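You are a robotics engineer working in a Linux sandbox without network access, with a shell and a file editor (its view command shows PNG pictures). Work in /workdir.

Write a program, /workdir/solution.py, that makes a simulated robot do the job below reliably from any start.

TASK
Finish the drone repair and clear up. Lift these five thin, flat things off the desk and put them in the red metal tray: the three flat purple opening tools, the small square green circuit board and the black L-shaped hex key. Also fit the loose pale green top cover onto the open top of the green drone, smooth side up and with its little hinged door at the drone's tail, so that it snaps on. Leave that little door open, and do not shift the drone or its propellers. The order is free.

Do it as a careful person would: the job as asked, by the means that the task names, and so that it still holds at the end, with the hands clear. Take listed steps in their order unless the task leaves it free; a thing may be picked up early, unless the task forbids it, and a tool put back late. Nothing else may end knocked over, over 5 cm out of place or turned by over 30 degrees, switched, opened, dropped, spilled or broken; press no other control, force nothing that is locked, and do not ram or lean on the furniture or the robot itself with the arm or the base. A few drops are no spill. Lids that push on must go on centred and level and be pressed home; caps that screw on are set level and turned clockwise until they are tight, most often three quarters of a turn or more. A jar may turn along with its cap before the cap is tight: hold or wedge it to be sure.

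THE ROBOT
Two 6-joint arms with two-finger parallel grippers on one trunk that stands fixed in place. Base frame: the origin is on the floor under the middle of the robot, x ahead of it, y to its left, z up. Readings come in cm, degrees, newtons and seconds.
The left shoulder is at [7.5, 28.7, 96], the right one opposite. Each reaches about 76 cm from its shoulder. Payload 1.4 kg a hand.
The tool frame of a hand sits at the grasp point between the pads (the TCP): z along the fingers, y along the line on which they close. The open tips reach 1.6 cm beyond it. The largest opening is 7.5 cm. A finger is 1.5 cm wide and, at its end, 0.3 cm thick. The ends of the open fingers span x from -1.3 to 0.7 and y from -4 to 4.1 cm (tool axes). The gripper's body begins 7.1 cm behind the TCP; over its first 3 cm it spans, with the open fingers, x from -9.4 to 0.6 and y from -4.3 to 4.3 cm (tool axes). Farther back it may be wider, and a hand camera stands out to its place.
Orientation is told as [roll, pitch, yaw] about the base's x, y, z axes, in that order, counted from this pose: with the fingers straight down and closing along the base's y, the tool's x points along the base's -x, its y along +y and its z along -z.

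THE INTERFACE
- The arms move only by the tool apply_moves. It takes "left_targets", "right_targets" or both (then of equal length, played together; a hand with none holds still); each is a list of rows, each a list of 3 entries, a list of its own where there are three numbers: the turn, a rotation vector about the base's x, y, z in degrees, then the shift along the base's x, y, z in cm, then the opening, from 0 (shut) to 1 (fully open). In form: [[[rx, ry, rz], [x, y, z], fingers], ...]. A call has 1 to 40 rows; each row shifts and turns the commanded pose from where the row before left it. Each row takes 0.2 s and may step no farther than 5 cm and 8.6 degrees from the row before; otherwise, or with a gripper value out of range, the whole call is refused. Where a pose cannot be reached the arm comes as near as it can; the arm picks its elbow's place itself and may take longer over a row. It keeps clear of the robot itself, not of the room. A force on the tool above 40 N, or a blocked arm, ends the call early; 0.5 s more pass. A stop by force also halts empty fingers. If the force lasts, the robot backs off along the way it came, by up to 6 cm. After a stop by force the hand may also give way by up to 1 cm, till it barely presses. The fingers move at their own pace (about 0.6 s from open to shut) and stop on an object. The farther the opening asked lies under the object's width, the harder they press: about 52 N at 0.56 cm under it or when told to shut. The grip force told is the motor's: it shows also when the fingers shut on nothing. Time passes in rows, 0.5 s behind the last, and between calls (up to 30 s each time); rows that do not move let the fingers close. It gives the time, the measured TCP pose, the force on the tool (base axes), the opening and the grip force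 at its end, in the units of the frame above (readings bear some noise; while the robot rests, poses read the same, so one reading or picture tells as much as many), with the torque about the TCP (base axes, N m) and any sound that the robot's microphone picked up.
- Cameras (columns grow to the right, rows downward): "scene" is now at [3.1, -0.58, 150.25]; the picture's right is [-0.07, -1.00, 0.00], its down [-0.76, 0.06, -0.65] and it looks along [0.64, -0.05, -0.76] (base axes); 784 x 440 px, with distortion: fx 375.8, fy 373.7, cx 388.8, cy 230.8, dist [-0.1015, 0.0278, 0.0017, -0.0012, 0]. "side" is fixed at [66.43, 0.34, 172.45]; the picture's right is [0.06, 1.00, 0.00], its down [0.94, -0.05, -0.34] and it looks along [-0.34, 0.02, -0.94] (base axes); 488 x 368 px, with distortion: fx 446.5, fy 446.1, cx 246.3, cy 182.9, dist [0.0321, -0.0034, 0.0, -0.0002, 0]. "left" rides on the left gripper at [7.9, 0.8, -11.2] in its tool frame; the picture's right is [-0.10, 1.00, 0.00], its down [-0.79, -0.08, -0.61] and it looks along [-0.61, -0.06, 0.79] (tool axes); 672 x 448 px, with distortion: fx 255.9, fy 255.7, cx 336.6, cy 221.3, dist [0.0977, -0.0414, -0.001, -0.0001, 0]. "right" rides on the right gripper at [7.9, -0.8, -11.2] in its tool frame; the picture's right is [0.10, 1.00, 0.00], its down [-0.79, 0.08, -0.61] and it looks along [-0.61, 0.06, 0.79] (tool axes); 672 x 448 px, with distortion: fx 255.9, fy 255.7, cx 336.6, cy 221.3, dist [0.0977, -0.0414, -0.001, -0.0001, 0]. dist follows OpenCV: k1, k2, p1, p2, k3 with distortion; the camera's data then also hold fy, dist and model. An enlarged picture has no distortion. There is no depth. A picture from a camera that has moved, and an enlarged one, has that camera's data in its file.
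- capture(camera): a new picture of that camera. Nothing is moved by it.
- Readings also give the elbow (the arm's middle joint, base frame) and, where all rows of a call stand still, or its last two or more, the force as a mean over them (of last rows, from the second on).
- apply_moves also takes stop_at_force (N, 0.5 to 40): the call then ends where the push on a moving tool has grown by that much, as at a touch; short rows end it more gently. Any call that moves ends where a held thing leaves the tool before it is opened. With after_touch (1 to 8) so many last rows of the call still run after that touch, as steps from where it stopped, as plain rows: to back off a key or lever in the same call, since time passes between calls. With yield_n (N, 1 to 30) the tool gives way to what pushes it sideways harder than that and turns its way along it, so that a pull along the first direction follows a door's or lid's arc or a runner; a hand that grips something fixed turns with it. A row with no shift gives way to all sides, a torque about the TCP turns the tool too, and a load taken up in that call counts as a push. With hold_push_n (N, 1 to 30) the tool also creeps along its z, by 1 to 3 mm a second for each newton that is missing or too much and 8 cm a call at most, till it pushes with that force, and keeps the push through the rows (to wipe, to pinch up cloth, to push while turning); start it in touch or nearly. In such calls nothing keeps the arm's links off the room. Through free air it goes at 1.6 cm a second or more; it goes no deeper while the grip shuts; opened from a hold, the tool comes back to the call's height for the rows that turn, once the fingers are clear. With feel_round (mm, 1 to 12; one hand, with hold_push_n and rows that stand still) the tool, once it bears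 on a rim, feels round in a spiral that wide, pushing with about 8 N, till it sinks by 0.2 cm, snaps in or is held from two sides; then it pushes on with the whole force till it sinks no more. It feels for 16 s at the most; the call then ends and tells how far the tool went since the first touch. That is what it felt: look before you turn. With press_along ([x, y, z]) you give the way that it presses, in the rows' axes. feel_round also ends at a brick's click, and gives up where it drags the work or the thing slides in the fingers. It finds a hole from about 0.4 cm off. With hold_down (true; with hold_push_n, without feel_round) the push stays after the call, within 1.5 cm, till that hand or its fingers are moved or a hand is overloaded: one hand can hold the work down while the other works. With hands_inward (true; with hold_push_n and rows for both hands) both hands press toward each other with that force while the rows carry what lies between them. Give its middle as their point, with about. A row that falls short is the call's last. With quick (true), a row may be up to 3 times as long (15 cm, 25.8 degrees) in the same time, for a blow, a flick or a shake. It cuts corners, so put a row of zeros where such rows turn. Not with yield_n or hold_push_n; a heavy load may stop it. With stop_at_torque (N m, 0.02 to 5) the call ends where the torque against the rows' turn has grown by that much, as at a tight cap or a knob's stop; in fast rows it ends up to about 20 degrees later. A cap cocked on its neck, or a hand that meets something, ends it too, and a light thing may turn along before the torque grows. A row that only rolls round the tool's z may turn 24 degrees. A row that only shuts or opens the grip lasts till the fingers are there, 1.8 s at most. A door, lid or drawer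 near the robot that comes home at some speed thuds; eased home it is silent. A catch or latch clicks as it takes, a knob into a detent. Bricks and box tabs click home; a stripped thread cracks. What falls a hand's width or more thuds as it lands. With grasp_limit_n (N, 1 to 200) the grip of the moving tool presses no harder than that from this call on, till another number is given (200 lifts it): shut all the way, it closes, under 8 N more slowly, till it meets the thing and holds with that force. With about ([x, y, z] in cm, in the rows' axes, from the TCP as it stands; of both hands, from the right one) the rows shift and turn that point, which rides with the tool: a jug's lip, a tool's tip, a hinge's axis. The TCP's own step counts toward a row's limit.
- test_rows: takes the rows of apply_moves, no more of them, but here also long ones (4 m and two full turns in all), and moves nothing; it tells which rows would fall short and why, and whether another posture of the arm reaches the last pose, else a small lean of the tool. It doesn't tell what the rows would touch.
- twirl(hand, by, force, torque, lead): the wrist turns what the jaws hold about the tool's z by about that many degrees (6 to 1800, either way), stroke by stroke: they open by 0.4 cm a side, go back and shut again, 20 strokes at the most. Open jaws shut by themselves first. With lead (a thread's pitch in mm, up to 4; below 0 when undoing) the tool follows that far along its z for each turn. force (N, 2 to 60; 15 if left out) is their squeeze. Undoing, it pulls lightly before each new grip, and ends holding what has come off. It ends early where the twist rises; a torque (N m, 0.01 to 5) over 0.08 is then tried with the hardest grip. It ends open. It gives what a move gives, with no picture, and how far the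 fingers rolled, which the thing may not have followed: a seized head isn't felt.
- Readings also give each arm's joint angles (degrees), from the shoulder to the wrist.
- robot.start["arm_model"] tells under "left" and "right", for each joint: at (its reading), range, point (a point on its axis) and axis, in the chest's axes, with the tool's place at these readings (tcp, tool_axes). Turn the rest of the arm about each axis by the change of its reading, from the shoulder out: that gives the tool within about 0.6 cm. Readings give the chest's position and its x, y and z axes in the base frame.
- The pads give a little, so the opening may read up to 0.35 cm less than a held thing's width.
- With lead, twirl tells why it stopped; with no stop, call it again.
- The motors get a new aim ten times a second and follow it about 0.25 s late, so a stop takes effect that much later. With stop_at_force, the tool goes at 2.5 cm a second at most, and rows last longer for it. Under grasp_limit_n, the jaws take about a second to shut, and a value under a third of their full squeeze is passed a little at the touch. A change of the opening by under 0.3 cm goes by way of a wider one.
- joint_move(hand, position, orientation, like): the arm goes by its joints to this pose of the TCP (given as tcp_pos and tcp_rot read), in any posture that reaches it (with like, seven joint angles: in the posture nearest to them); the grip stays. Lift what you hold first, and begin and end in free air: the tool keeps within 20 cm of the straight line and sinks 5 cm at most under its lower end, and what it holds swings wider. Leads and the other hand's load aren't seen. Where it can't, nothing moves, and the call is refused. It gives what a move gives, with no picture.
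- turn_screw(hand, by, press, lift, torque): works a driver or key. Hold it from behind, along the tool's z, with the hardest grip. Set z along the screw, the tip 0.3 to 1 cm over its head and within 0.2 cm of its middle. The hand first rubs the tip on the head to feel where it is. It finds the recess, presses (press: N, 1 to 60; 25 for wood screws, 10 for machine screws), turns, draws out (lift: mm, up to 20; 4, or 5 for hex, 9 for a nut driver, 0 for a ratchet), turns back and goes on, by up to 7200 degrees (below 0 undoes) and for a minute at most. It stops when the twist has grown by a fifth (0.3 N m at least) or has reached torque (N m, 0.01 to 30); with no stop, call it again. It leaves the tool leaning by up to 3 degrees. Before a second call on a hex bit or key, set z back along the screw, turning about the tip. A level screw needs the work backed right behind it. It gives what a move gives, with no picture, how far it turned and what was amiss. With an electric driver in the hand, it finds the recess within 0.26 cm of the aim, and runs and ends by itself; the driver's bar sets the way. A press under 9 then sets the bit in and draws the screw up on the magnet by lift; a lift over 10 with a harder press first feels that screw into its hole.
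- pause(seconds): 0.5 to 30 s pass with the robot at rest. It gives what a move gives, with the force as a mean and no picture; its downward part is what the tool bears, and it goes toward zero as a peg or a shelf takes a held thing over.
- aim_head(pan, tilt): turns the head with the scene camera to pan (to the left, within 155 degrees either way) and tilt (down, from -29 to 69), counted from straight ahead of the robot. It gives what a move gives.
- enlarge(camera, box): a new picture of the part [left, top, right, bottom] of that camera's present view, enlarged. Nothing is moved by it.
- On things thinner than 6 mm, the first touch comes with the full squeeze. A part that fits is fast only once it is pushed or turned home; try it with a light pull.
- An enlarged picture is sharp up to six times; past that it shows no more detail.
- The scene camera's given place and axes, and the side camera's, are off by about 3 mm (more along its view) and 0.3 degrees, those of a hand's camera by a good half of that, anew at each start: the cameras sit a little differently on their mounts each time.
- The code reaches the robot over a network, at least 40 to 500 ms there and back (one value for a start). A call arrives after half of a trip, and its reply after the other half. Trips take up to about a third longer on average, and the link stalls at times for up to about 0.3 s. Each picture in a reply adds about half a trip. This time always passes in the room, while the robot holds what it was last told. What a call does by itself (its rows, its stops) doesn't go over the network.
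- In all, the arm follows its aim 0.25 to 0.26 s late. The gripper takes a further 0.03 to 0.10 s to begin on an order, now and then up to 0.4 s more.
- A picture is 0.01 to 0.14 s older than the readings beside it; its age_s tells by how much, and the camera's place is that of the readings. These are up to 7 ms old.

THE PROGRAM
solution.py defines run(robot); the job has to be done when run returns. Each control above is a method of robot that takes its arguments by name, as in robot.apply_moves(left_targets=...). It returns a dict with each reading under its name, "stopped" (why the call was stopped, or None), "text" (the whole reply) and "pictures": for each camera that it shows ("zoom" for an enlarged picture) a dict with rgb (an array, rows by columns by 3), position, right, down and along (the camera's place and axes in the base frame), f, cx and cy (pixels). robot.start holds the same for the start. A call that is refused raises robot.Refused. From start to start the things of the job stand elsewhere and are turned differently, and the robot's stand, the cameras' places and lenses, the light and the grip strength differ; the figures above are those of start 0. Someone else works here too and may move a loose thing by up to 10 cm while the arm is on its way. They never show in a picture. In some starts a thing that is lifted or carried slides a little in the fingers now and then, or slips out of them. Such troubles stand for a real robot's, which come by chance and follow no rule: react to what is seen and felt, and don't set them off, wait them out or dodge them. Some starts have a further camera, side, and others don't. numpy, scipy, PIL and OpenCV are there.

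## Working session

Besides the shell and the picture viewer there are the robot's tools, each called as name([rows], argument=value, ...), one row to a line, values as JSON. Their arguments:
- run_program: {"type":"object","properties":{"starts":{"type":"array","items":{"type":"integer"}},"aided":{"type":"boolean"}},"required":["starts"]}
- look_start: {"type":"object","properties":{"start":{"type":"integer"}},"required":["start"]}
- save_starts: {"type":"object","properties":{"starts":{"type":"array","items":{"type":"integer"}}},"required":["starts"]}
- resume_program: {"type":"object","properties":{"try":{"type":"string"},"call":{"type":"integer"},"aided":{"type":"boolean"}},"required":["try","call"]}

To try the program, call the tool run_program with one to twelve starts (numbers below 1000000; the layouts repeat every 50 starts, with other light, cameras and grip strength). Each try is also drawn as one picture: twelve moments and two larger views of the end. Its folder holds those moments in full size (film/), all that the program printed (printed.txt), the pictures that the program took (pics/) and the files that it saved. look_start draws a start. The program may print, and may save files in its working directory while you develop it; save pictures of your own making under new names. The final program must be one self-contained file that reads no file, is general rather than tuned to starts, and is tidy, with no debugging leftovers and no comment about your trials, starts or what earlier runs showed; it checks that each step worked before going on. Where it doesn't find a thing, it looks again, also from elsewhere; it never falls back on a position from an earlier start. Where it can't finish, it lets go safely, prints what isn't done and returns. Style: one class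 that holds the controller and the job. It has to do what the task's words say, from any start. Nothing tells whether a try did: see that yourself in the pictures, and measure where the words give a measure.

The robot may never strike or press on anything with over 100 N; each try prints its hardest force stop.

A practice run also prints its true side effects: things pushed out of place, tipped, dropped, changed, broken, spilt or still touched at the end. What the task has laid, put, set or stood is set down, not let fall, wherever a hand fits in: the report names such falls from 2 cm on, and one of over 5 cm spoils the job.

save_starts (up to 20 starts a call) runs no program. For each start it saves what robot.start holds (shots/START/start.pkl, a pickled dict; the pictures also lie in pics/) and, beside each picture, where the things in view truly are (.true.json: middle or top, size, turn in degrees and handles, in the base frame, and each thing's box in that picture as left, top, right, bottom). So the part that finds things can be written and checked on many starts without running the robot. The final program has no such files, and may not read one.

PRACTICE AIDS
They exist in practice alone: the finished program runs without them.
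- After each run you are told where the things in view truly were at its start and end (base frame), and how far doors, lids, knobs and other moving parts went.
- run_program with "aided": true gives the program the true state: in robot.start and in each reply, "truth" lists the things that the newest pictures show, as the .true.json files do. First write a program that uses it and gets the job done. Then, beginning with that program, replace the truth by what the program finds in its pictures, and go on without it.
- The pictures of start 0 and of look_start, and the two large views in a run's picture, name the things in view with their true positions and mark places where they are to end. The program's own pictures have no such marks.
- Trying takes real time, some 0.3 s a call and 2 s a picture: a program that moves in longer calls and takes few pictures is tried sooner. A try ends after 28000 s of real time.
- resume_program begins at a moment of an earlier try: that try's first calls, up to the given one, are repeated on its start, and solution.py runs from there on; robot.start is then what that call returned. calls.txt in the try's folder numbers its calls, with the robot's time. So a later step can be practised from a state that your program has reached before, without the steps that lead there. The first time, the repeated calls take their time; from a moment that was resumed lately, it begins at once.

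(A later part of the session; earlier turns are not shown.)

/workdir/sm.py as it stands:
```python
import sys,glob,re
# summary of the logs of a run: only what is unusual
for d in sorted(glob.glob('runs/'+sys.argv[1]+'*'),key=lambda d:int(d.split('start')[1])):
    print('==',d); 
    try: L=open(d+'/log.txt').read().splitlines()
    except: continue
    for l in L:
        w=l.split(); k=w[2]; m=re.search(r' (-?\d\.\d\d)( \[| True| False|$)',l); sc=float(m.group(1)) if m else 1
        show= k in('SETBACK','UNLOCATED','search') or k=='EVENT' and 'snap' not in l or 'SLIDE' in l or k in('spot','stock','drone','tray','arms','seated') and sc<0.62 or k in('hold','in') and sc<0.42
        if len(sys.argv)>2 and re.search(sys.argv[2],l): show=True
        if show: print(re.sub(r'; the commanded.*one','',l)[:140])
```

run_program(starts=[20,22,23,24,25,26,27,28])

```text
start 20: the program ran to its end; ended at 488 s after 247 calls; force stops 0; side effects: none; picture: runs/033_start20/film.png
truly, at the start (base frame, cm): hex key middle [43.6, -26.7, 75.2], turned 79.0 degrees; red battery tray top [56.4, -0.6, 75.2], turned 78.0 degrees; wide opening wedge middle [51.0, -15.6, 75.2], turned -28.0 degrees; pry tool middle [59.7, -17.8, 75.2], turned -106.0 degrees; steel case opener middle [61.8, -25.9, 75.2], turned 134.0 degrees; spare motor board middle [42.5, -35.8, 75.1], turned 103.0 degrees; camera drone middle [44.7, 16.6, 77.0], turned 89.0 degrees; front left motor middle [40.6, 7.6, 79.5], turned to -0.0 degrees (shut 0.0, open 360.0); front left first propeller blade middle [41.9, 9.4, 80.0], turned to 0.0 degrees (shut 0.0, open 360.0); front left second propeller blade middle [42.0, 10.3, 80.2], turned to 0.0 degrees (shut 0.0, open 360.0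); front left drone arm middle [41.1, 8.9, 78.1], turned to 0.0 degrees (shut 0.0, open 100.0); drone camera middle [38.3, 16.2, 77.1], turned to 0.0 degrees (shut 0.0, open -85.0); front right first propeller blade middle [37.7, 24.6, 80.1], turned to -0.0 degrees (shut 0.0, open 360.0); front right motor middle [40.2, 25.2, 79.5], turned to 0.0 degrees (shut 0.0, open 360.0); front right drone arm middle [40.8, 23.8, 78.1], turned to 0.0 degrees (shut 0.0, open 100.0); front right second propeller blade middle [39.6, 28.3, 80.1], turned to -0.0 degrees (shut 0.0, open 360.0)
truly, at the end (base frame, cm): hex key middle [54.6, 0.4, 75.4], turned 19.0 degrees; red battery tray top [56.4, -0.6, 75.2], turned 78.0 degrees; wide opening wedge middle [57.3, 1.0, 75.8], turned -93.0 degrees; pry tool middle [56.6, -2.1, 75.4], turned -79.0 degrees; steel case opener middle [55.6, -1.7, 75.8], turned 93.0 degrees; spare motor board middle [54.9, 0.1, 76.1], turned 97.0 degrees; camera drone middle [44.7, 16.6, 77.0], turned 89.0 degrees; front right second propeller blade middle [39.6, 28.3, 80.1], turned to -0.0 degrees (shut 0.0, open 360.0); front right first propeller blade middle [37.7, 24.6, 80.1], turned to -0.0 degrees (shut 0.0, open 360.0); screw of the front right second propeller blade middle [39.6, 25.7, 80.2], turned 86.0 degrees; screw of the front right first propeller blade middle [40.2, 25.0, 80.2], turned 86.0 degrees; front right motor middle [40.2, 25.2, 79.5], turned to 0.0 degrees (shut 0.0, open 360.0); front right drone arm middle [40.8, 23.8, 78.1], turned to 0.0 degrees (shut 0.0, open 100.0); battery door middle [52.1, 37.3, 76.5], turned to 0.0 degrees (shut 75.0, open 0.0); drone camera middle [38.3, 16.2, 77.1], turned to 0.0 degrees (shut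 0.0, open -85.0); rear right first propeller blade middle [50.2, 25.9, 78.0], turned to 0.0 degrees (shut 0.0, open 360.0)
truly, parts that move: front left motor turns from 0 (shut) to 360 (open) degrees: -0 at the start, -0 to -0 on the way, -0 at the end; front left first propeller blade turns from 0 (shut) to 360 (open) degrees: 0 at the start, 0 to 0 on the way, 0 at the end; front left second propeller blade turns from 0 (shut) to 360 (open) degrees: 0 at the start, 0 to 0 on the way, 0 at the end; front left drone arm turns from 0 (shut) to 100 (open) degrees: 0 at the start, 0 to 0 on the way, 0 at the end; drone camera turns from 0 (shut) to -85 (open) degrees: 0 at the start, 0 to 0 on the way, 0 at the end; front right first propeller blade turns from 0 (shut) to 360 (open) degrees: -0 at the start, -0 to -0 on the way, -0 at the end; front right motor turns from 0 (shut) to 360 (open) degrees: 0 at the start, 0 to 0 on the way, 0 at the end; front right drone arm turns from 0 (shut) to 100 (open) degrees: 0 at the start, 0 to 0 on the way, 0 at the end
Setback: there is no way to get at the cover
Setback: there is no way to get at the cover
Setback: there is no way to get at the cover
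Setback: there is no way to get at the cover
Setback: there is no way to get at the cover
Setback: there is no way to get at the cover
Not done: the cover is not on the drone.
snapped False t 483.4 cpu 161

start 22: the program ran to its end; ended at 449 s after 246 calls; force stops 0; side effects: none; picture: runs/033_start22/film.png
truly, at the start (base frame, cm): hex key middle [37.0, -13.2, 75.2], turned 97.0 degrees; red battery tray top [52.3, -2.3, 75.2], turned -162.0 degrees; wide opening wedge middle [48.5, -17.0, 75.2], turned -168.0 degrees; pry tool middle [45.4, -27.3, 75.2], turned -147.0 degrees; steel case opener middle [56.3, -22.2, 75.2], turned 117.0 degrees; spare motor board middle [38.3, -26.0, 75.1], turned -111.0 degrees; camera drone middle [46.0, 18.3, 77.0], turned 97.0 degrees; front left motor middle [43.2, 8.7, 79.5], turned to -0.0 degrees (shut 0.0, open 360.0); front left second propeller blade middle [44.2, 11.7, 80.2], turned to 0.0 degrees (shut 0.0, open 360.0); front left first propeller blade middle [44.2, 10.7, 80.0], turned to 0.0 degrees (shut 0.0, open 360.0); front left drone arm middle [43.5, 10.1, 78.1], turned to 0.0 degrees (shut 0.0, open 100.0); drone camera middle [39.7, 16.9, 77.1], turned to 0.0 degrees (shut 0.0, open -85.0); front right first propeller blade middle [37.9, 25.2, 80.1], turned to -0.0 degrees (shut 0.0, open 360.0); front right motor middle [40.3, 26.1, 79.5], turned to 0.0 degrees (shut 0.0, open 360.0); front right drone arm middle [41.1, 24.9, 78.1], turned to 0.0 degrees (shut 0.0, open 100.0); front right second propeller blade middle [39.3, 29.1, 80.1], turned to -0.0 degrees (shut 0.0, open 360.0)
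truly, at the end (base frame, cm): hex key middle [52.7, -2.6, 75.4], turned -120.0 degrees; red battery tray top [52.3, -2.3, 75.2], turned -162.0 degrees; wide opening wedge middle [53.0, -2.6, 75.3], turned -29.0 degrees; pry tool middle [51.1, 0.1, 75.4], turned -39.0 degrees; steel case opener middle [53.4, -4.9, 75.6], turned 98.0 degrees; spare motor board middle [53.0, -1.5, 75.9], turned -68.0 degrees; camera drone middle [46.0, 18.2, 77.0], turned 97.0 degrees; front right second propeller blade middle [39.4, 29.1, 80.1], turned to -0.0 degrees (shut 0.0, open 360.0); front right first propeller blade middle [38.0, 25.2, 80.1], turned to -0.0 degrees (shut 0.0, open 360.0); screw of the front right second propeller blade middle [39.7, 26.5, 80.2], turned 93.0 degrees; screw of the front right first propeller blade middle [40.4, 25.9, 80.2], turned 93.0 degrees; front right motor middle [40.4, 26.1, 79.5], turned to 0.0 degrees (shut 0.0, open 360.0); front right drone arm middle [41.1, 24.8, 78.1], turned to 0.1 degrees (shut 0.0, open 100.0); rear right first propeller blade middle [50.2, 28.1, 78.0], turned to -0.5 degrees (shut 0.0, open 360.0); rear right second propeller blade middle [52.6, 31.7, 78.0], turned to 0.0 degrees (shut 0.0, open 360.0); drone camera middle [39.6, 16.9, 77.1], turned to 0.0 degrees (shut 0.0, open -85.0)
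truly, parts that move: front left motor turns from 0 (shut) to 360 (open) degrees: -0 at the start, -0 to -0 on the way, -0 at the end; front left second propeller blade turns from 0 (shut) to 360 (open) degrees: 0 at the start, 0 to 0 on the way, 0 at the end; front left first propeller blade turns from 0 (shut) to 360 (open) degrees: 0 at the start, -0.1 to 0 on the way, -0.1 at the end; front left drone arm turns from 0 (shut) to 100 (open) degrees: 0 at the start, 0 to 0.1 on the way, 0 at the end; drone camera turns from 0 (shut) to -85 (open) degrees: 0 at the start, 0 to 0 on the way, 0 at the end; front right first propeller blade turns from 0 (shut) to 360 (open) degrees: -0 at the start, -0 to -0 on the way, -0 at the end; front right motor turns from 0 (shut) to 360 (open) degrees: 0 at the start, 0 to 0 on the way, 0 at the end; front right drone arm turns from 0 (shut) to 100 (open) degrees: 0 at the start, 0 to 0.1 on the way, 0.1 at the end
Setback: the right arm stopped in row 4 (right hand): the held thing left the tool; the commanded pose is now the measured one
Done: the five things are in the tray and the cover is on the drone.
snapped True t 449.1 cpu 109

start 23: the program ran to its end; ended at 440 s after 225 calls; force stops 0; side effects: none; picture: runs/033_start23/film.png
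truly, at the start (base frame, cm): hex key middle [37.4, -23.4, 75.2], turned 92.0 degrees; red battery tray top [51.3, -7.0, 75.2], turned 67.0 degrees; wide opening wedge middle [56.8, -21.9, 75.2], turned -150.0 degrees; pry tool middle [51.8, -28.3, 75.2], turned 11.0 degrees; steel case opener middle [43.0, -31.8, 75.2], turned 16.0 degrees; spare motor board middle [44.5, -39.1, 75.1], turned -155.0 degrees; camera drone middle [50.1, 9.6, 77.0], turned -23.0 degrees; rear left motor middle [38.5, 4.9, 77.4], turned to 0.0 degrees (shut 0.0, open 360.0); chipped propeller blade middle [40.6, 2.8, 78.1], turned to -0.0 degrees (shut 0.0, open 360.0); rear left first propeller blade middle [41.2, 4.7, 78.0], turned to 0.0 degrees (shut 0.0, open 360.0); rear left drone arm middle [40.8, 5.4, 76.5], turned to 0.0 degrees (shut 0.0, open 100.0); front left first propeller blade middle [44.5, 15.0, 80.0], turned to 0.0 degrees (shut 0.0, open 360.0); front left second propeller blade middle [45.3, 14.5, 80.2], turned to 0.0 degrees (shut 0.0, open 360.0); front left motor middle [43.3, 16.9, 79.5], turned to -0.0 degrees (shut 0.0, open 360.0); front left drone arm middle [44.4, 15.9, 78.1], turned to 0.0 degrees (shut 0.0, open 100.0); red battery tray middle [51.3, -7.0, 76.7], turned 67.0 degrees
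truly, at the end (base frame, cm): hex key middle [52.2, -4.5, 75.4], turned -36.0 degrees; red battery tray top [51.3, -7.0, 75.2], turned 67.0 degrees; wide opening wedge middle [51.4, -8.8, 75.4], turned -124.0 degrees; pry tool middle [49.5, -7.7, 75.8], turned -88.0 degrees; steel case opener middle [54.0, -8.3, 76.0], turned 152.0 degrees; spare motor board middle [50.4, -7.5, 76.2], turned -22.0 degrees; camera drone middle [50.1, 9.5, 77.0], turned -23.0 degrees; screw of the front left second propeller blade middle [43.9, 16.9, 80.3], turned -27.0 degrees; front left motor middle [43.3, 16.7, 79.5], turned to 0.2 degrees (shut 0.0, open 360.0)
truly, parts that move: rear left motor turns from 0 (shut) to 360 (open) degrees: 0 at the start, 0 to 0.3 on the way, 0.3 at the end; chipped propeller blade turns from 0 (shut) to 360 (open) degrees: -0 at the start, -0 to 0.6 on the way, 0.6 at the end; rear left first propeller blade turns from 0 (shut) to 360 (open) degrees: 0 at the start, 0 to 0.5 on the way, 0.5 at the end; rear left drone arm turns from 0 (shut) to 100 (open) degrees: 0 at the start, 0 to 0 on the way, 0 at the end; front left first propeller blade turns from 0 (shut) to 360 (open) degrees: 0 at the start, 0 to 0.6 on the way, 0.6 at the end; front left second propeller blade turns from 0 (shut) to 360 (open) degrees: 0 at the start, 0 to 0.6 on the way, 0.6 at the end; front left motor turns from 0 (shut) to 360 (open) degrees: -0 at the start, -0 to 0.2 on the way, 0.2 at the end; front left drone arm turns from 0 (shut) to 100 (open) degrees: 0 at the start, 0 to 0.1 on the way, 0 at the end
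Setback: the fingers missed the case opener
Done: the five things are in the tray and the cover is on the drone.
snapped True t 439.9 cpu 113

start 24: the program ran to its end; ended at 1902 s after 889 calls; force stops 0; side effects: none; picture: runs/033_start24/film.png
truly, at the start (base frame, cm): hex key middle [39.0, -23.0, 75.2], turned 90.0 degrees; red battery tray top [53.8, -5.9, 75.2], turned -2.0 degrees; wide opening wedge middle [52.8, -20.3, 75.2], turned 149.0 degrees; pry tool middle [50.8, -29.8, 75.2], turned 80.0 degrees; steel case opener middle [46.6, -22.5, 75.2], turned -42.0 degrees; spare motor board middle [49.7, -37.8, 75.1], turned -139.0 degrees; camera drone middle [48.4, 8.1, 77.0], turned -72.0 degrees; chipped propeller blade middle [36.9, 10.6, 78.1], turned to -0.1 degrees (shut 0.0, open 360.0); rear left first propeller blade middle [38.7, 11.4, 78.0], turned to 0.0 degrees (shut 0.0, open 360.0); rear left motor middle [37.1, 13.6, 77.4], turned to 0.0 degrees (shut 0.0, open 360.0); rear left drone arm middle [39.0, 12.2, 76.5], turned to 0.0 degrees (shut 0.0, open 100.0); rear right motor middle [43.7, -3.3, 77.4], turned to 2.8 degrees (shut 0.0, open 360.0); rear right drone arm middle [44.1, -0.9, 76.5], turned to 0.0 degrees (shut 0.0, open 100.0); rear right first propeller blade middle [46.2, -2.4, 78.0], turned to -1.3 degrees (shut 0.0, open 360.0); rear right second propeller blade middle [44.7, -6.5, 78.0], turned to -0.6 degrees (shut 0.0, open 360.0); front left second propeller blade middle [48.8, 14.9, 80.2], turned to 0.0 degrees (shut 0.0, open 360.0)
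truly, at the end (base frame, cm): hex key middle [51.8, -5.5, 76.1], turned 90.0 degrees; red battery tray top [53.8, -5.9, 75.2], turned -2.0 degrees; wide opening wedge middle [53.7, -6.9, 75.3], turned 151.0 degrees; pry tool middle [52.7, -5.1, 75.4], turned 145.0 degrees; steel case opener middle [53.6, -7.8, 75.7], turned -97.0 degrees; spare motor board middle [53.9, -5.2, 75.9], turned -60.0 degrees; camera drone middle [48.4, 8.1, 77.0], turned -72.0 degrees; drone top cover middle [43.4, 40.0, 75.6], turned 147.0 degrees; battery door middle [47.0, 46.0, 76.5], turned to 0.2 degrees (shut 75.0, open 0.0); rear left motor middle [37.1, 13.6, 77.4], turned to 0.0 degrees (shut 0.0, open 360.0); chipped propeller blade middle [36.9, 10.6, 78.1], turned to -0.1 degrees (shut 0.0, open 360.0); rear left first propeller blade middle [38.7, 11.4, 78.0], turned to 0.0 degrees (shut 0.0, open 360.0); front left motor middle [49.2, 18.0, 79.5], turned to -0.0 degrees (shut 0.0, open 360.0); rear left drone arm middle [39.0, 12.2, 76.5], turned to 0.0 degrees (shut 0.0, open 100.0)
truly, parts that move: chipped propeller blade turns from 0 (shut) to 360 (open) degrees: -0.1 at the start, -0.1 to -0.1 on the way, -0.1 at the end; rear left first propeller blade turns from 0 (shut) to 360 (open) degrees: 0 at the start, 0 to 0 on the way, 0 at the end; rear left motor turns from 0 (shut) to 360 (open) degrees: 0 at the start, 0 to 0 on the way, 0 at the end; rear left drone arm turns from 0 (shut) to 100 (open) degrees: 0 at the start, 0 to 0 on the way, 0 at the end; rear right motor turns from 0 (shut) to 360 (open) degrees: 2.8 at the start, 2.8 to 2.8 on the way, 2.8 at the end; rear right drone arm turns from 0 (shut) to 100 (open) degrees: 0 at the start, 0 to 0 on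 the way, 0 at the end; rear right first propeller blade turns from 0 (shut) to 360 (open) degrees: -1.3 at the start, -1.3 to -1.3 on the way, -1.3 at the end; rear right second propeller blade turns from 0 (shut) to 360 (open) degrees: -0.6 at the start, -0.6 to -0.6 on the way, -0.6 at the end
Setback: the hex key is no longer where it was
Setback: the left arm stopped in row 5 (left hand): the held thing left the tool; the commanded pose is now the measured one
Setback: the cover could not be brought within the fingers
Setback: the cover is no longer where it was
Setback: the cover could not be brought within the fingers
Setback: the cover could not be brought within the fingers
Setback: the cover could not be brought within the fingers
Not done: the cover is not on the drone.
snapped False t 1901.5 cpu 643

start 25: the program ran to its end; ended at 413 s after 232 calls; force stops 0; side effects: none; picture: runs/033_start25/film.png
truly, at the start (base frame, cm): hex key middle [44.1, -24.1, 75.2], turned 3.0 degrees; red battery tray top [51.4, -3.9, 75.2], turned -99.0 degrees; wide opening wedge middle [44.8, -15.1, 75.2], turned 7.0 degrees; pry tool middle [56.2, -18.1, 75.2], turned 166.0 degrees; steel case opener middle [51.8, -33.1, 75.2], turned -115.0 degrees; spare motor board middle [42.0, -29.4, 75.1], turned 122.0 degrees; camera drone middle [46.6, 13.8, 77.0], turned 96.0 degrees; front left second propeller blade middle [44.6, 7.2, 80.2], turned to 0.0 degrees (shut 0.0, open 360.0); front left first propeller blade middle [44.6, 6.3, 80.0], turned to 0.0 degrees (shut 0.0, open 360.0); front left motor middle [43.5, 4.4, 79.5], turned to -0.0 degrees (shut 0.0, open 360.0); front right first propeller blade middle [38.7, 21.0, 80.1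], turned to -0.0 degrees (shut 0.0, open 360.0); drone camera middle [40.2, 12.6, 77.1], turned to 0.0 degrees (shut 0.0, open -85.0); front left drone arm middle [43.9, 5.7, 78.1], turned to 0.0 degrees (shut 0.0, open 100.0); front right motor middle [41.2, 21.8, 79.5], turned to 0.0 degrees (shut 0.0, open 360.0); front right drone arm middle [41.9, 20.5, 78.1], turned to 0.0 degrees (shut 0.0, open 100.0); front right second propeller blade middle [40.2, 24.9, 80.1], turned to -0.0 degrees (shut 0.0, open 360.0)
truly, at the end (base frame, cm): hex key middle [51.7, -2.2, 75.4], turned -10.0 degrees; red battery tray top [51.4, -3.9, 75.2], turned -99.0 degrees; wide opening wedge middle [51.9, -5.8, 75.4], turned -97.0 degrees; pry tool middle [51.5, -1.9, 75.4], turned 77.0 degrees; steel case opener middle [50.2, -3.3, 75.8], turned -23.0 degrees; spare motor board middle [51.9, -4.2, 76.1], turned 165.0 degrees; camera drone middle [46.8, 13.8, 77.0], turned 96.0 degrees; front right second propeller blade middle [40.4, 24.8, 80.1], turned to 0.8 degrees (shut 0.0, open 360.0); screw of the front right second propeller blade middle [40.7, 22.2, 80.2], turned 92.0 degrees; front right first propeller blade middle [39.0, 21.0, 80.1], turned to -0.2 degrees (shut 0.0, open 360.0); screw of the front right first propeller blade middle [41.4, 21.6, 80.2], turned 92.0 degrees; front right motor middle [41.4, 21.8, 79.5], turned to 0.1 degrees (shut 0.0, open 360.0); front right drone arm middle [42.1, 20.5, 78.1], turned to 0.0 degrees (shut 0.0, open 100.0)
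truly, parts that move: front left second propeller blade turns from 0 (shut) to 360 (open) degrees: 0 at the start, 0 to 0.7 on the way, 0.7 at the end; front left first propeller blade turns from 0 (shut) to 360 (open) degrees: 0 at the start, 0 to 0.7 on the way, 0.7 at the end; front left motor turns from 0 (shut) to 360 (open) degrees: -0 at the start, -0 to -0 on the way, -0 at the end; front right first propeller blade turns from 0 (shut) to 360 (open) degrees: -0 at the start, -0.2 to -0 on the way, -0.2 at the end; drone camera turns from 0 (shut) to -85 (open) degrees: 0 at the start, 0 to 0 on the way, 0 at the end; front left drone arm turns from 0 (shut) to 100 (open) degrees: 0 at the start, 0 to 0 on the way, 0 at the end; front right motor turns from 0 (shut) to 360 (open) degrees: 0 at the start, 0 to 0.1 on the way, 0.1 at the end; front right drone arm turns from 0 (shut) to 100 (open) degrees: 0 at the start, 0 to 0.1 on the way, 0 at the end
Done: the five things are in the tray and the cover is on the drone.
snapped True t 412.7 cpu 104

start 26: the program ran to its end; ended at 492 s after 241 calls; force stops 0; side effects: prop fr2 was changed; picture: runs/033_start26/film.png
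truly, at the start (base frame, cm): hex key middle [42.7, -11.8, 75.2], turned 161.0 degrees; red battery tray top [46.5, 2.2, 75.2], turned 90.0 degrees; wide opening wedge middle [59.2, -11.8, 75.2], turned -179.0 degrees; pry tool middle [46.3, -22.0, 75.2], turned -154.0 degrees; steel case opener middle [52.7, -26.6, 75.2], turned 81.0 degrees; spare motor board middle [54.2, -18.1, 75.1], turned 72.0 degrees; camera drone middle [46.9, 15.8, 77.1], turned -106.0 degrees; rear right second propeller blade middle [35.5, 6.0, 78.2], turned to -0.2 degrees (shut 0.0, open 360.0); rear right motor middle [36.6, 9.1, 77.5], turned to 0.5 degrees (shut 0.0, open 360.0); rear right first propeller blade middle [39.2, 8.6, 78.1], turned to 4.3 degrees (shut 0.0, open 360.0); rear right drone arm middle [38.3, 10.8, 76.6], turned to 0.0 degrees (shut 0.0, open 100.0); front right second propeller blade middle [48.7, 3.3, 80.3], turned to -0.3 degrees (shut 0.0, open 360.0); front right motor middle [49.0, 6.4, 79.7], turned to 0.1 degrees (shut 0.0, open 360.0); chipped propeller blade middle [38.9, 24.4, 78.0], turned to -0.0 degrees (shut 0.0, open 360.0); front right drone arm middle [48.8, 7.8, 78.3], turned to 0.0 degrees (shut 0.0, open 100.0); red battery tray middle [46.5, 2.2, 76.7], turned 90.0 degrees
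truly, at the end (base frame, cm): hex key middle [47.5, 2.9, 75.4], turned -31.0 degrees; red battery tray top [46.5, 2.2, 75.2], turned 90.0 degrees; wide opening wedge middle [43.3, 1.8, 76.4], turned -165.0 degrees; pry tool middle [45.0, 0.6, 75.4], turned -124.0 degrees; steel case opener middle [44.4, 1.9, 75.8], turned 175.0 degrees; spare motor board middle [44.3, 2.1, 76.1], turned 90.0 degrees; camera drone middle [46.8, 15.8, 77.1], turned -106.0 degrees; chipped propeller blade middle [38.8, 24.2, 78.0], turned to -0.1 degrees (shut 0.0, open 360.0); rear left first propeller blade middle [41.0, 24.0, 77.9], turned to 2.7 degrees (shut 0.0, open 360.0); rear left drone arm middle [41.4, 24.5, 76.5], turned to 0.0 degrees (shut 0.0, open 100.0); battery door middle [40.8, 17.6, 79.5], turned to 0.1 degrees (shut 75.0, open 0.0); front left first propeller blade middle [51.5, 22.0, 80.0], turned to 2.2 degrees (shut 0.0, open 360.0); front left second propeller blade middle [51.1, 21.1, 80.2], turned to 0.7 degrees (shut 0.0, open 360.0); screw of the front left first propeller blade middle [53.4, 23.9, 80.1], turned -108.0 degrees; front left motor middle [53.1, 23.5, 79.5], turned to 1.5 degrees (shut 0.0, open 360.0); screw of the front left second propeller blade middle [53.4, 22.9, 80.2], turned -108.0 degrees
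truly, parts that move: rear right second propeller blade turns from 0 (shut) to 360 (open) degrees: -0.2 at the start, -0.4 to -0.2 on the way, -0.4 at the end; rear right motor turns from 0 (shut) to 360 (open) degrees: 0.5 at the start, 0.5 to 0.6 on the way, 0.6 at the end; rear right first propeller blade turns from 0 (shut) to 360 (open) degrees: 4.3 at the start, 4.3 to 6.7 on the way, 6.7 at the end; rear right drone arm turns from 0 (shut) to 100 (open) degrees: 0 at the start, 0 to 0 on the way, -0 at the end; front right second propeller blade turns from 0 (shut) to 360 (open) degrees: -0.3 at the start, -0.3 to 69 on the way, 69 at the end; front right motor turns from 0 (shut) to 360 (open) degrees: 0.1 at the start, -49.1 to 0.1 on the way, -49.1 at the end; chipped propeller blade turns from 0 (shut) to 360 (open) degrees: -0 at the start, -0.1 to -0 on the way, -0.1 at the end; front right drone arm turns from 0 (shut) to 100 (open) degrees: 0 at the start, 0 to 0.1 on the way, 0.1 at the end
Done: the five things are in the tray and the cover is on the drone.
snapped True t 491.6 cpu 111

start 27: the program ran to its end; ended at 2108 s after 999 calls; force stops 0; side effects: none; picture: runs/033_start27/film.png
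truly, at the start (base frame, cm): hex key middle [49.8, -23.7, 75.2], turned -3.0 degrees; red battery tray top [50.9, -9.2, 75.2], turned -155.0 degrees; wide opening wedge middle [61.4, -9.1, 75.2], turned -174.0 degrees; pry tool middle [63.0, -20.1, 75.2], turned 7.0 degrees; steel case opener middle [51.2, -28.4, 75.2], turned 66.0 degrees; spare motor board middle [44.3, -32.7, 75.1], turned -97.0 degrees; camera drone middle [52.6, 8.1, 77.0], turned -30.0 degrees; rear left motor middle [40.5, 4.7, 77.4], turned to 0.0 degrees (shut 0.0, open 360.0); rear left first propeller blade middle [43.2, 4.2, 78.0], turned to 0.0 degrees (shut 0.0, open 360.0); chipped propeller blade middle [42.4, 2.4, 78.1], turned to -0.0 degrees (shut 0.0, open 360.0); rear left drone arm middle [42.9, 4.9, 76.5], turned to 0.0 degrees (shut 0.0, open 100.0); front left first propeller blade middle [47.7, 14.1, 80.0], turned to 0.0 degrees (shut 0.0, open 360.0); front left second propeller blade middle [48.5, 13.5, 80.2], turned to 0.0 degrees (shut 0.0, open 360.0); front left motor middle [46.7, 16.1, 79.5], turned to -0.0 degrees (shut 0.0, open 360.0); front left drone arm middle [47.7, 15.0, 78.1], turned to 0.0 degrees (shut 0.0, open 100.0); drone camera middle [55.4, 13.9, 77.1], turned to 0.0 degrees (shut 0.0, open -85.0)
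truly, at the end (base frame, cm): hex key middle [53.2, -8.2, 75.4], turned -68.0 degrees; red battery tray top [51.0, -9.2, 75.2], turned -155.0 degrees; wide opening wedge middle [61.4, -9.1, 75.2], turned -174.0 degrees; pry tool middle [65.9, -19.6, 75.2], turned 4.0 degrees; steel case opener middle [51.2, -11.5, 75.3], turned -155.0 degrees; spare motor board middle [51.1, -9.6, 75.7], turned -60.0 degrees; camera drone middle [52.6, 8.1, 77.0], turned -30.0 degrees; drone top cover middle [46.2, 44.3, 75.6], turned 161.0 degrees; battery door middle [48.2, 51.1, 76.5], turned to 0.1 degrees (shut 75.0, open 0.0)
truly, parts that move: rear left motor turns from 0 (shut) to 360 (open) degrees: 0 at the start, 0 to 0 on the way, 0 at the end; rear left first propeller blade turns from 0 (shut) to 360 (open) degrees: 0 at the start, 0 to 0 on the way, 0 at the end; chipped propeller blade turns from 0 (shut) to 360 (open) degrees: -0 at the start, -0 to -0 on the way, -0 at the end; rear left drone arm turns from 0 (shut) to 100 (open) degrees: 0 at the start, 0 to 0 on the way, 0 at the end; front left first propeller blade turns from 0 (shut) to 360 (open) degrees: 0 at the start, 0 to 0 on the way, 0 at the end; front left second propeller blade turns from 0 (shut) to 360 (open) degrees: 0 at the start, 0 to 0 on the way, 0 at the end; front left motor turns from 0 (shut) to 360 (open) degrees: -0 at the start, -0 to -0 on the way, -0 at the end; front left drone arm turns from 0 (shut) to 100 (open) degrees: 0 at the start, 0 to 0 on the way, 0 at the end
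Setback: the right hand has fallen short
Setback: there is no way to get at the wedge
Setback: the pry tool is no longer where it was
Setback: the cover is no longer where it was
Setback: there is no way to get at the wedge
Setback: the pry tool is no longer where it was
Setback: the cover could not be brought within the fingers
Setback: there is no way to get at the wedge
Setback: the pry tool is no longer where it was
Setback: the cover could not be brought within the fingers
Setback: there is no way to get at the wedge
Setback: the pry tool is no longer where it was
Setback: the cover could not be brought within the fingers
Setback: there is no way to get at the wedge
Setback: there is no way to get at the pry tool
Setback: the left hand has fallen short
Setback: there is no way to get at the wedge
Setback: there is no way to get at the pry tool
Not done: the wedge is not in the tray.
Not done: the pry tool is not in the tray.
Not done: the cover is not on the drone.
snapped False t 2106.8 cpu 858

start 28: the program ran to its end; ended at 701 s after 344 calls; force stops 0; side effects: pry tool was let fall 2 cm into its place; picture: runs/033_start28/film.png
truly, at the start (base frame, cm): hex key middle [44.9, -14.9, 75.2], turned -170.0 degrees; red battery tray top [49.2, -2.5, 75.2], turned 163.0 degrees; wide opening wedge middle [46.0, -11.0, 75.2], turned 88.0 degrees; pry tool middle [57.8, -19.2, 75.2], turned -161.0 degrees; steel case opener middle [53.0, -30.8, 75.2], turned -24.0 degrees; spare motor board middle [42.3, -29.0, 75.1], turned 19.0 degrees; camera drone middle [44.5, 14.9, 77.0], turned -103.0 degrees; rear right motor middle [34.6, 7.7, 77.4], turned to 0.0 degrees (shut 0.0, open 360.0); rear right second propeller blade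 middle [33.7, 4.5, 78.0], turned to -0.0 degrees (shut 0.0, open 360.0); rear right first propeller blade middle [37.2, 7.0, 78.0], turned to 0.0 degrees (shut 0.0, open 360.0); rear right drone arm middle [36.2, 9.4, 76.5], turned to 0.0 degrees (shut 0.0, open 100.0); chipped propeller blade middle [36.1, 23.0, 78.1], turned to -0.0 degrees (shut 0.0, open 360.0); rear left first propeller blade middle [38.1, 22.8, 78.0], turned to 0.0 degrees (shut 0.0, open 360.0); front right motor middle [47.1, 5.6, 79.5], turned to 0.0 degrees (shut 0.0, open 360.0); front right second propeller blade middle [47.0, 2.4, 80.1], turned to -0.0 degrees (shut 0.0, open 360.0); front right drone arm middle [46.9, 7.0, 78.1], turned to 0.0 degrees (shut 0.0, open 100.0)
truly, at the end (base frame, cm): hex key middle [51.6, -3.2, 75.4], turned -128.0 degrees; red battery tray top [49.2, -2.5, 75.2], turned 163.0 degrees; wide opening wedge middle [49.6, -2.4, 76.4], turned 110.0 degrees; pry tool middle [51.0, -4.2, 76.1], turned 131.0 degrees; steel case opener middle [49.5, -4.9, 75.8], turned -136.0 degrees; spare motor board middle [49.5, -4.1, 76.2], turned 56.0 degrees; camera drone middle [44.5, 14.9, 77.0], turned -103.0 degrees; chipped propeller blade middle [36.1, 23.0, 78.1], turned to 0.0 degrees (shut 0.0, open 360.0); rear left first propeller blade middle [38.1, 22.8, 78.0], turned to 0.0 degrees (shut 0.0, open 360.0); rear left drone arm middle [38.7, 23.4, 76.5], turned to 0.0 degrees (shut 0.0, open 100.0); battery door middle [38.5, 16.4, 79.5], turned to 0.1 degrees (shut 75.0, open 0.0); front left first propeller blade middle [48.9, 21.4, 80.0], turned to 0.0 degrees (shut 0.0, open 360.0); screw of the front left first propeller blade middle [50.7, 23.3, 80.1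], turned -107.0 degrees; front left second propeller blade middle [48.5, 20.5, 80.2], turned to 0.0 degrees (shut 0.0, open 360.0); front left motor middle [50.5, 22.9, 79.5], turned to 0.0 degrees (shut 0.0, open 360.0); screw of the front left second propeller blade middle [50.7, 22.3, 80.3], turned -107.0 degrees
truly, parts that move: rear right motor turns from 0 (shut) to 360 (open) degrees: 0 at the start, 0 to 0 on the way, 0 at the end; rear right second propeller blade turns from 0 (shut) to 360 (open) degrees: -0 at the start, -0 to -0 on the way, -0 at the end; rear right first propeller blade turns from 0 (shut) to 360 (open) degrees: 0 at the start, 0 to 0 on the way, 0 at the end; rear right drone arm turns from 0 (shut) to 100 (open) degrees: 0 at the start, 0 to 0 on the way, 0 at the end; chipped propeller blade turns from 0 (shut) to 360 (open) degrees: -0 at the start, -0 to -0 on the way, 0 at the end; rear left first propeller blade turns from 0 (shut) to 360 (open) degrees: 0 at the start, 0 to 0 on the way, 0 at the end; front right motor turns from 0 (shut) to 360 (open) degrees: 0 at the start, 0 to 0 on the way, -0 at the end; front right second propeller blade turns from 0 (shut) to 360 (open) degrees: -0 at the start, -0 to -0 on the way, -0 at the end
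Setback: the fingers missed the pry tool
Setback: the pry tool is no longer where it was
Setback: the right arm stopped in row 4 (right hand): the held thing left the tool; the commanded pose is now the measured one
Done: the five things are in the tray and the cover is on the drone.
snapped True t 701.3 cpu 191
```

```bash
cd /workdir; python3 sm.py 033
```

```text
== runs/033_start20
 340 L40 SETBACK there is no way to get at the cover
 366 L41 SETBACK there is no way to get at the cover
 394 L42 SETBACK there is no way to get at the cover
 421 L43 SETBACK there is no way to get at the cover
 448 L44 SETBACK there is no way to get at the cover
 474 L45 SETBACK there is no way to get at the cover
== runs/033_start22
 293 L35 EVENT None stopped in row 4 (right hand): the held thing left the tool 53.64 -1.24 77.22 h22 t30 s-0
 293 L35 SETBACK the right arm stopped in row 4 (right hand): the held thing left the tool
 301 L35 stock board 0.55 [48.19 37.45 75.00 | 0.0 0.0 5.3]
 317 L37 plan cover left SLIDE 47.84 31.99 76.30 h93 t-0 s0 by [-1.56  8.86  0.  ]
 441 L50 search board 0.32 [55.08 13.36 75.00 | 0.0 0.0 113.5]
== runs/033_start23
 184 L20 hold pry tool 0.18 [-0.77 0.12 -0.01 | -0.0 -0.0 3.8]
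 233 L24 SETBACK the fingers missed the case opener
== runs/033_start24
  44 L02 spot hex key 0.01 [41.09 -23.30 75.00 | 0.0 0.0 90.2]
  44 L02 SETBACK the hex key is no longer where it was
 122 L09 UNLOCATED 32
 261 L29 hold board 0.35 [-0.03 -0.17 -0.01 | 0.1 0.0 -0.3]
 286 L32 plan cover left SLIDE 47.87 26.67 76.29 h-86 t-0 s0 by [-0.69  3.94  0.  ]
 338 L39 EVENT None stopped in row 5 (left hand): the held thing left the tool 48.13 30.33 83.13 h-89 t30 s-0
 338 L39 SETBACK the left arm stopped in row 5 (left hand): the held thing left the tool
 434 L48 plan cover left SLIDE 47.32 27.77 76.29 h-27 t-0 s0 by [-2.35 -0.86  0.  ]
 468 L51 plan cover left SLIDE 46.91 27.57 76.32 h62 t-0 s0 by [-1.92  1.61  0.  ]
 505 L54 plan cover left SLIDE 46.57 27.85 76.32 h-118 t10 s0 by [-1.92 -1.61  0.  ]
 544 L57 plan cover left SLIDE 46.71 27.46 76.37 h-29 t10 s-0 by [-1.92  1.61  0.  ]
 582 L60 plan cover left SLIDE 45.71 29.80 76.45 h62 t10 s0 by [-1.92  1.61  0.  ]
 620 L63 plan cover left SLIDE 45.69 30.03 76.37 h-118 t-15 s0 by [-1.92  1.61  0.  ]
 664 L66 plan cover left SLIDE 45.41 30.44 76.41 h-28 t-15 s0 by [-1.25  2.17  0.  ]
 700 L69 plan cover left SLIDE 44.18 31.80 76.44 h62 t-15 s0 by [-1.25  2.17  0.  ]
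 736 L72 SETBACK the cover could not be brought within the fingers
 774 L74 plan cover left SLIDE 44.46 32.32 76.45 h-28 t20 s0 by [-1.25  2.17  0.  ]
 809 L77 plan cover left SLIDE 44.08 35.21 76.43 h62 t20 s0 by [-1.25  2.17  0.  ]
 847 L80 spot cover 0.12 [42.64 36.25 75.08 | 0.8 -0.4 -115.5]
 847 L80 SETBACK the cover is no longer where it was
 883 L82 plan cover left SLIDE 43.79 36.32 76.29 h-87 t-0 s0 by [-1.25  2.17  0.  ]
 921 L85 plan cover left SLIDE 43.88 38.26 76.32 h-58 t-0 s0 by [-1.25  2.17  0.  ]
 954 L88 plan cover left SLIDE 43.51 40.60 76.31 h2 t-0 s0 by [-0.43  2.46  0.  ]
 992 L91 plan cover left SLIDE 43.24 42.51 76.20 h32 t-0 s0 by [-0.43 -2.46  0.  ]
1028 L94 plan cover left SLIDE 43.35 41.89 76.27 h92 t-0 s0 by [-0.43  2.46  0.  ]
1064 L97 plan cover left SLIDE 43.32 43.56 76.29 h122 t-0 s0 by [-0.43 -2.46  0.  ]
1100 L100 plan cover left SLIDE 44.06 41.87 76.43 h-88 t10 s0 by [-1.25 -2.17  0.  ]
1146 L103 plan cover left SLIDE 44.25 41.69 76.40 h-58 t10 s0 by [-1.25 -2.17  0.  ]
1184 L106 SETBACK the cover could not be brought within the fingers
1219 L108 plan cover left SLIDE 44.38 41.83 76.35 h2 t10 s0 by [-1.25 -2.17  0.  ]
1257 L111 plan cover left SLIDE 44.30 41.78 76.40 h33 t10 s0 by [-1.25  2.17  0.  ]
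1291 L114 plan cover left SLIDE 43.61 43.04 76.39 h94 t10 s0 by [-1.25 -2.17  0.  ]
1328 L117 plan cover left SLIDE 43.50 42.71 76.39 h123 t10 s0 by [-1.25 -2.17  0.  ]
1367 L120 plan cover left SLIDE 43.74 42.42 76.51 h-88 t-15 s0 by [-1.25 -2.17  0.  ]
1409 L123 plan cover left SLIDE 43.48 42.14 76.43 h-58 t-15 s0 by [-1.25  2.17  0.  ]
1443 L126 plan cover left SLIDE 42.73 43.86 76.33 h2 t-15 s0 by [-0.43 -2.46  0.  ]
1480 L129 plan cover left SLIDE 42.70 43.42 76.31 h31 t-15 s0 by [-0.43 -2.46  0.  ]
1514 L132 SETBACK the cover could not be brought within the fingers
1561 L136 plan cover left SLIDE 43.05 43.01 76.41 h90 t-15 s-0 by [-0.43 -2.46  0.  ]
1599 L139 plan cover left SLIDE 43.49 41.79 76.41 h120 t-15 s0 by [-0.43 -2.46  0.  ]
1637 L142 plan cover left SLIDE 44.50 40.50 76.55 h-30 t30 s0 by [-1.25  2.17  0.  ]
1679 L145 plan cover left SLIDE 44.42 42.74 76.51 h60 t30 s0 by [-1.25 -2.17  0.  ]
1716 L148 plan cover left SLIDE 44.34 41.62 76.40 h-90 t20 s0 by [-1.25 -2.17  0.  ]
1760 L151 plan cover left SLIDE 44.55 41.35 76.50 h-60 t20 s0 by [-1.25 -2.17  0.  ]
1799 L154 plan cover left SLIDE 44.76 41.47 76.59 h-0 t20 s0 by [-1.25 -2.17  0.  ]
1836 L157 plan cover left SLIDE 44.78 41.41 76.46 h29 t20 s0 by [-1.25 -2.17  0.  ]
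1872 L160 SETBACK the cover could not be brought within the fingers
1893 L161 stock tray 0.56 [54.31 -6.14 75.03 | -0.2 -0.0 89.2]
== runs/033_start25
 177 L20 hold pry tool 0.29 [-0.40 0.40 0.00 | -0.0 0.0 -0.9]
 321 L40 plan cover left SLIDE 47.26 31.87 76.29 h-87 t-0 s0 by [-1.04  5.91  0.  ]
== runs/033_start26
 258 L27 hold board 0.40 [-0.22 0.05 0.00 | -0.0 0.0 -0.3]
 264 L28 hold board 0.11 [-0.06 0.17 -0.00 | 0.0 -0.0 -0.0]
 278 L29 plan wedge right SLIDE 59.72 -9.45 75.69 h-3 t40 s0 by [-8.46 -3.08  0.  ]
 360 L38 hold wedge 0.38 [-0.26 0.17 -0.00 | -0.0 0.0 1.7]
== runs/033_start27
 117 L13 tray 0.48 [-0.21 -0.05 -0.02 | -0.0 -0.0 0.2]
 125 L14 tray 0.45 [-0.54 -0.02 -0.01 | 0.0 -0.0 -0.0]
 136 L14 SETBACK the right hand has fallen short
 144 L14 stock case opener 0.56 [60.96 -7.23 75.00 | -180.0 0.0 -98.1]
 210 L21 SETBACK there is no way to get at the wedge
 222 L21 stock case opener 0.56 [60.96 -7.23 75.00 | -180.0 0.0 -98.2]
 222 L21 plan pry tool right SLIDE 62.99 -20.13 75.62 h12 t30 s0 by [-8.46 -3.08  0.  ]
 276 L24 plan pry tool right SLIDE 63.52 -20.40 75.62 h-19 t30 s0 by [-8.46 -3.08  0.  ]
 312 L27 plan pry tool right SLIDE 63.56 -20.11 75.69 h12 t40 s-0 by [-8.46 -3.08  0.  ]
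 342 L30 spot pry tool -0.00 [54.96 -23.22 75.00 | 0.0 0.0 101.5]
 342 L30 SETBACK the pry tool is no longer where it was
 350 L30 stock case opener 0.56 [60.96 -7.27 75.00 | -180.0 0.0 -98.4]
 380 L32 plan cover left SLIDE 52.23 26.33 76.29 h-87 t-0 s0 by [-1.25  2.17  0.  ]
 414 L35 plan cover left SLIDE 52.15 28.22 76.09 h91 t-0 s0 by [-1.25  2.17  0.  ]
 450 L38 plan cover left SLIDE 51.82 30.16 76.17 h-89 t10 s0 by [-1.25  2.17  0.  ]
 487 L41 plan cover left SLIDE 52.20 32.42 76.16 h-0 t10 s0 by [-1.25  2.17  0.  ]
 522 L44 plan cover left SLIDE 51.49 35.26 76.21 h76 t10 s-0 by [-1.25  2.17  0.  ]
 557 L47 plan cover left SLIDE 50.78 38.09 76.24 h-104 t-15 s0 by [-1.25  2.17  0.  ]
 596 L50 plan cover left SLIDE 51.40 39.40 76.31 h-14 t20 s0 by [-2.5  0.   0. ]
 632 L53 plan cover left SLIDE 50.66 40.10 76.31 h76 t20 s0 by [-2.35  0.86  0.  ]
 668 L56 spot cover 0.01 [47.10 39.92 74.84 | 0.4 -0.1 -104.2]
 668 L56 SETBACK the cover is no longer where it was
 676 L56 stock case opener 0.56 [60.96 -7.28 75.00 | 180.0 0.0 -98.3]
 676 L56 SETBACK there is no way to get at the wedge
 700 L56 stock case opener 0.56 [60.95 -7.25 75.00 | -180.0 0.0 -97.8]
 700 L56 plan pry tool right SLIDE 63.71 -20.04 75.62 h11 t30 s0 by [-8.46 -3.08  0.  ]
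 757 L59 plan pry tool right SLIDE 63.84 -19.92 75.69 h41 t40 s-0 by [-8.46 -3.08  0.  ]
 792 L62 spot pry tool -0.00 [55.28 -23.21 75.00 | 0.0 0.0 100.6]
 792 L62 SETBACK the pry tool is no longer where it was
 799 L62 stock case opener 0.56 [60.95 -7.27 75.00 | -180.0 0.0 -98.3]
 828 L63 plan cover left SLIDE 50.23 40.13 76.29 h-73 t-0 s0 by [-2.5  0.   0. ]
 864 L66 plan cover left SLIDE 49.85 40.09 76.09 h-44 t-0 s0 by [-2.35  0.86  0.  ]
 898 L69 plan cover left SLIDE 49.14 40.94 76.10 h-14 t-0 s0 by [-2.35  0.86  0.  ]
 929 L72 plan cover left SLIDE 47.74 42.12 76.14 h16 t-0 s0 by [-1.92  1.61  0.  ]
 962 L75 plan cover left SLIDE 46.35 43.72 76.07 h47 t-0 s0 by [-0.43  2.46  0.  ]
 992 L78 plan cover left SLIDE 46.17 45.65 76.15 h106 t-0 s0 by [-0.43 -2.46  0.  ]
1026 L81 plan cover left SLIDE 46.42 45.06 76.19 h136 t-0 s0 by [-0.43 -2.46  0.  ]
1061 L84 plan cover left SLIDE 47.16 43.93 76.22 h-73 t10 s0 by [-1.25 -2.17  0.  ]
1100 L87 SETBACK the cover could not be brought within the fingers
1108 L87 stock case opener 0.56 [60.94 -7.22 75.00 | -180.0 0.0 -97.8]
1134 L88 search case opener 0.22 [63.11 -4.63 75.00 | 180.0 0.0 -179.9]
1134 L88 SETBACK there is no way to get at the wedge
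1147 L88 plan pry tool right SLIDE 64.59 -19.94 75.69 h12 t40 s0 by [-8.46 -3.08  0.  ]
1194 L91 spot pry tool -0.00 [55.79 -23.16 75.00 | 0.0 0.0 102.4]
1194 L91 SETBACK the pry tool is no longer where it was
1218 L92 plan cover left SLIDE 47.40 43.62 76.35 h-43 t10 s0 by [-1.25 -2.17  0.  ]
1250 L95 plan cover left SLIDE 47.55 43.61 76.28 h17 t10 s0 by [-1.25 -2.17  0.  ]
1282 L98 plan cover left SLIDE 47.50 43.31 76.30 h47 t10 s0 by [-1.25  2.17  0.  ]
1317 L101 plan cover left SLIDE 46.46 46.34 76.14 h108 t10 s-0 by [-0.43 -2.46  0.  ]
1353 L104 plan cover left SLIDE 46.50 45.97 76.31 h-73 t-15 s-0 by [-0.43 -2.46  0.  ]
1392 L107 plan cover left SLIDE 46.49 45.47 76.18 h-43 t-15 s-0 by [-0.43 -2.46  0.  ]
1424 L110 plan cover left SLIDE 46.94 44.35 76.19 h106 t-15 s-0 by [-0.43 -2.46  0.  ]
1462 L113 plan cover left SLIDE 47.61 43.42 76.29 h136 t-15 s0 by [-1.25 -2.17  0.  ]
1498 L116 SETBACK the cover could not be brought within the fingers
1508 L116 SETBACK there is no way to get at the wedge
1526 L116 plan pry tool right SLIDE 65.02 -19.57 75.69 h40 t40 s0 by [-8.46 -3.08  0.  ]
1570 L119 spot pry tool -0.00 [56.32 -23.01 75.00 | 0.0 0.0 100.5]
1570 L119 SETBACK the pry tool is no longer where it was
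1595 L120 plan cover left SLIDE 48.37 43.32 76.52 h-14 t30 s0 by [-1.92 -1.61  0.  ]
1629 L123 plan cover left SLIDE 48.40 43.51 76.39 h75 t30 s-0 by [-2.35 -0.86  0.  ]
1665 L126 plan cover left SLIDE 48.22 42.92 76.30 h-75 t20 s0 by [-1.92 -1.61  0.  ]
1707 L129 plan cover left SLIDE 48.25 42.57 76.34 h-46 t20 s0 by [-1.92 -1.61  0.  ]
1744 L132 plan cover left SLIDE 48.32 42.85 76.41 h14 t20 s0 by [-1.92 -1.61  0.  ]
1781 L135 plan cover left SLIDE 48.20 42.88 76.34 h44 t20 s0 by [-1.92 -1.61  0.  ]
1814 L138 plan cover left SLIDE 47.42 42.58 76.38 h133 t10 s0 by [-1.25  2.17  0.  ]
1847 L141 plan cover left SLIDE 47.02 44.79 76.22 h103 t20 s-0 by [-0.43 -2.46  0.  ]
1880 L144 SETBACK the cover could not be brought within the fingers
1890 L144 SETBACK there is no way to get at the wedge
1907 L144 SETBACK there is no way to get at the pry tool
1942 L145 plan cover left SLIDE 47.33 44.12 76.29 h-17 t-0 s0 by [-1.25 -2.17  0.  ]
1976 L148 plan cover left SLIDE 47.29 43.60 76.17 h73 t-0 s0 by [-1.25 -2.17  0.  ]
2013 L151 plan cover left SLIDE 47.51 43.05 76.17 h-18 t10 s-0 by [-0.43 -2.46  0.  ]
2049 L154 plan cover left SLIDE 47.52 42.90 76.20 h71 t10 s0 by [-1.25  2.17  0.  ]
2084 L156 SETBACK the left hand has fallen short
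2091 L156 SETBACK there is no way to get at the wedge
2107 L156 SETBACK there is no way to get at the pry tool
== runs/033_start28
  22 L01 stock tray 0.60 [49.30 -2.39 75.05 | -0.1 -0.1 74.6]
 127 L10 SETBACK the fingers missed the pry tool
 271 L25 plan wedge right SLIDE 48.61 -10.57 75.52 h-97 t-15 s0 by [-0.69 -3.94  0.  ]
 408 L42 arms 0.58
 457 L46 plan pry tool right SLIDE 59.11 -18.97 75.55 h-5 t20 s0 by [-8.46 -3.08  0.  ]
 499 L49 plan pry tool right SLIDE 58.93 -19.47 75.62 h-6 t30 s0 by [-9.  0.  0.]
 534 L52 spot pry tool -0.00 [49.70 -18.83 75.00 | 0.0 0.0 85.1]
 534 L52 SETBACK the pry tool is no longer where it was
 564 L53 plan pry tool right SLIDE 59.58 -18.64 75.55 h25 t20 s0 by [-8.46 -3.08  0.  ]
 642 L61 hold pry tool -0.00 [0.00 0.00 0.00 | 0.0 0.0 0.0]
 651 L62 hold pry tool -0.00 [0.00 0.00 0.00 | 0.0 0.0 0.0]
 656 L62 EVENT None stopped in row 4 (right hand): the held thing left the tool 49.09 -4.72 77.28 h22 t10 s-0
 656 L62 SETBACK the right arm stopped in row 4 (right hand): the held thing left the tool
 693 L64 search pry tool 0 None
```

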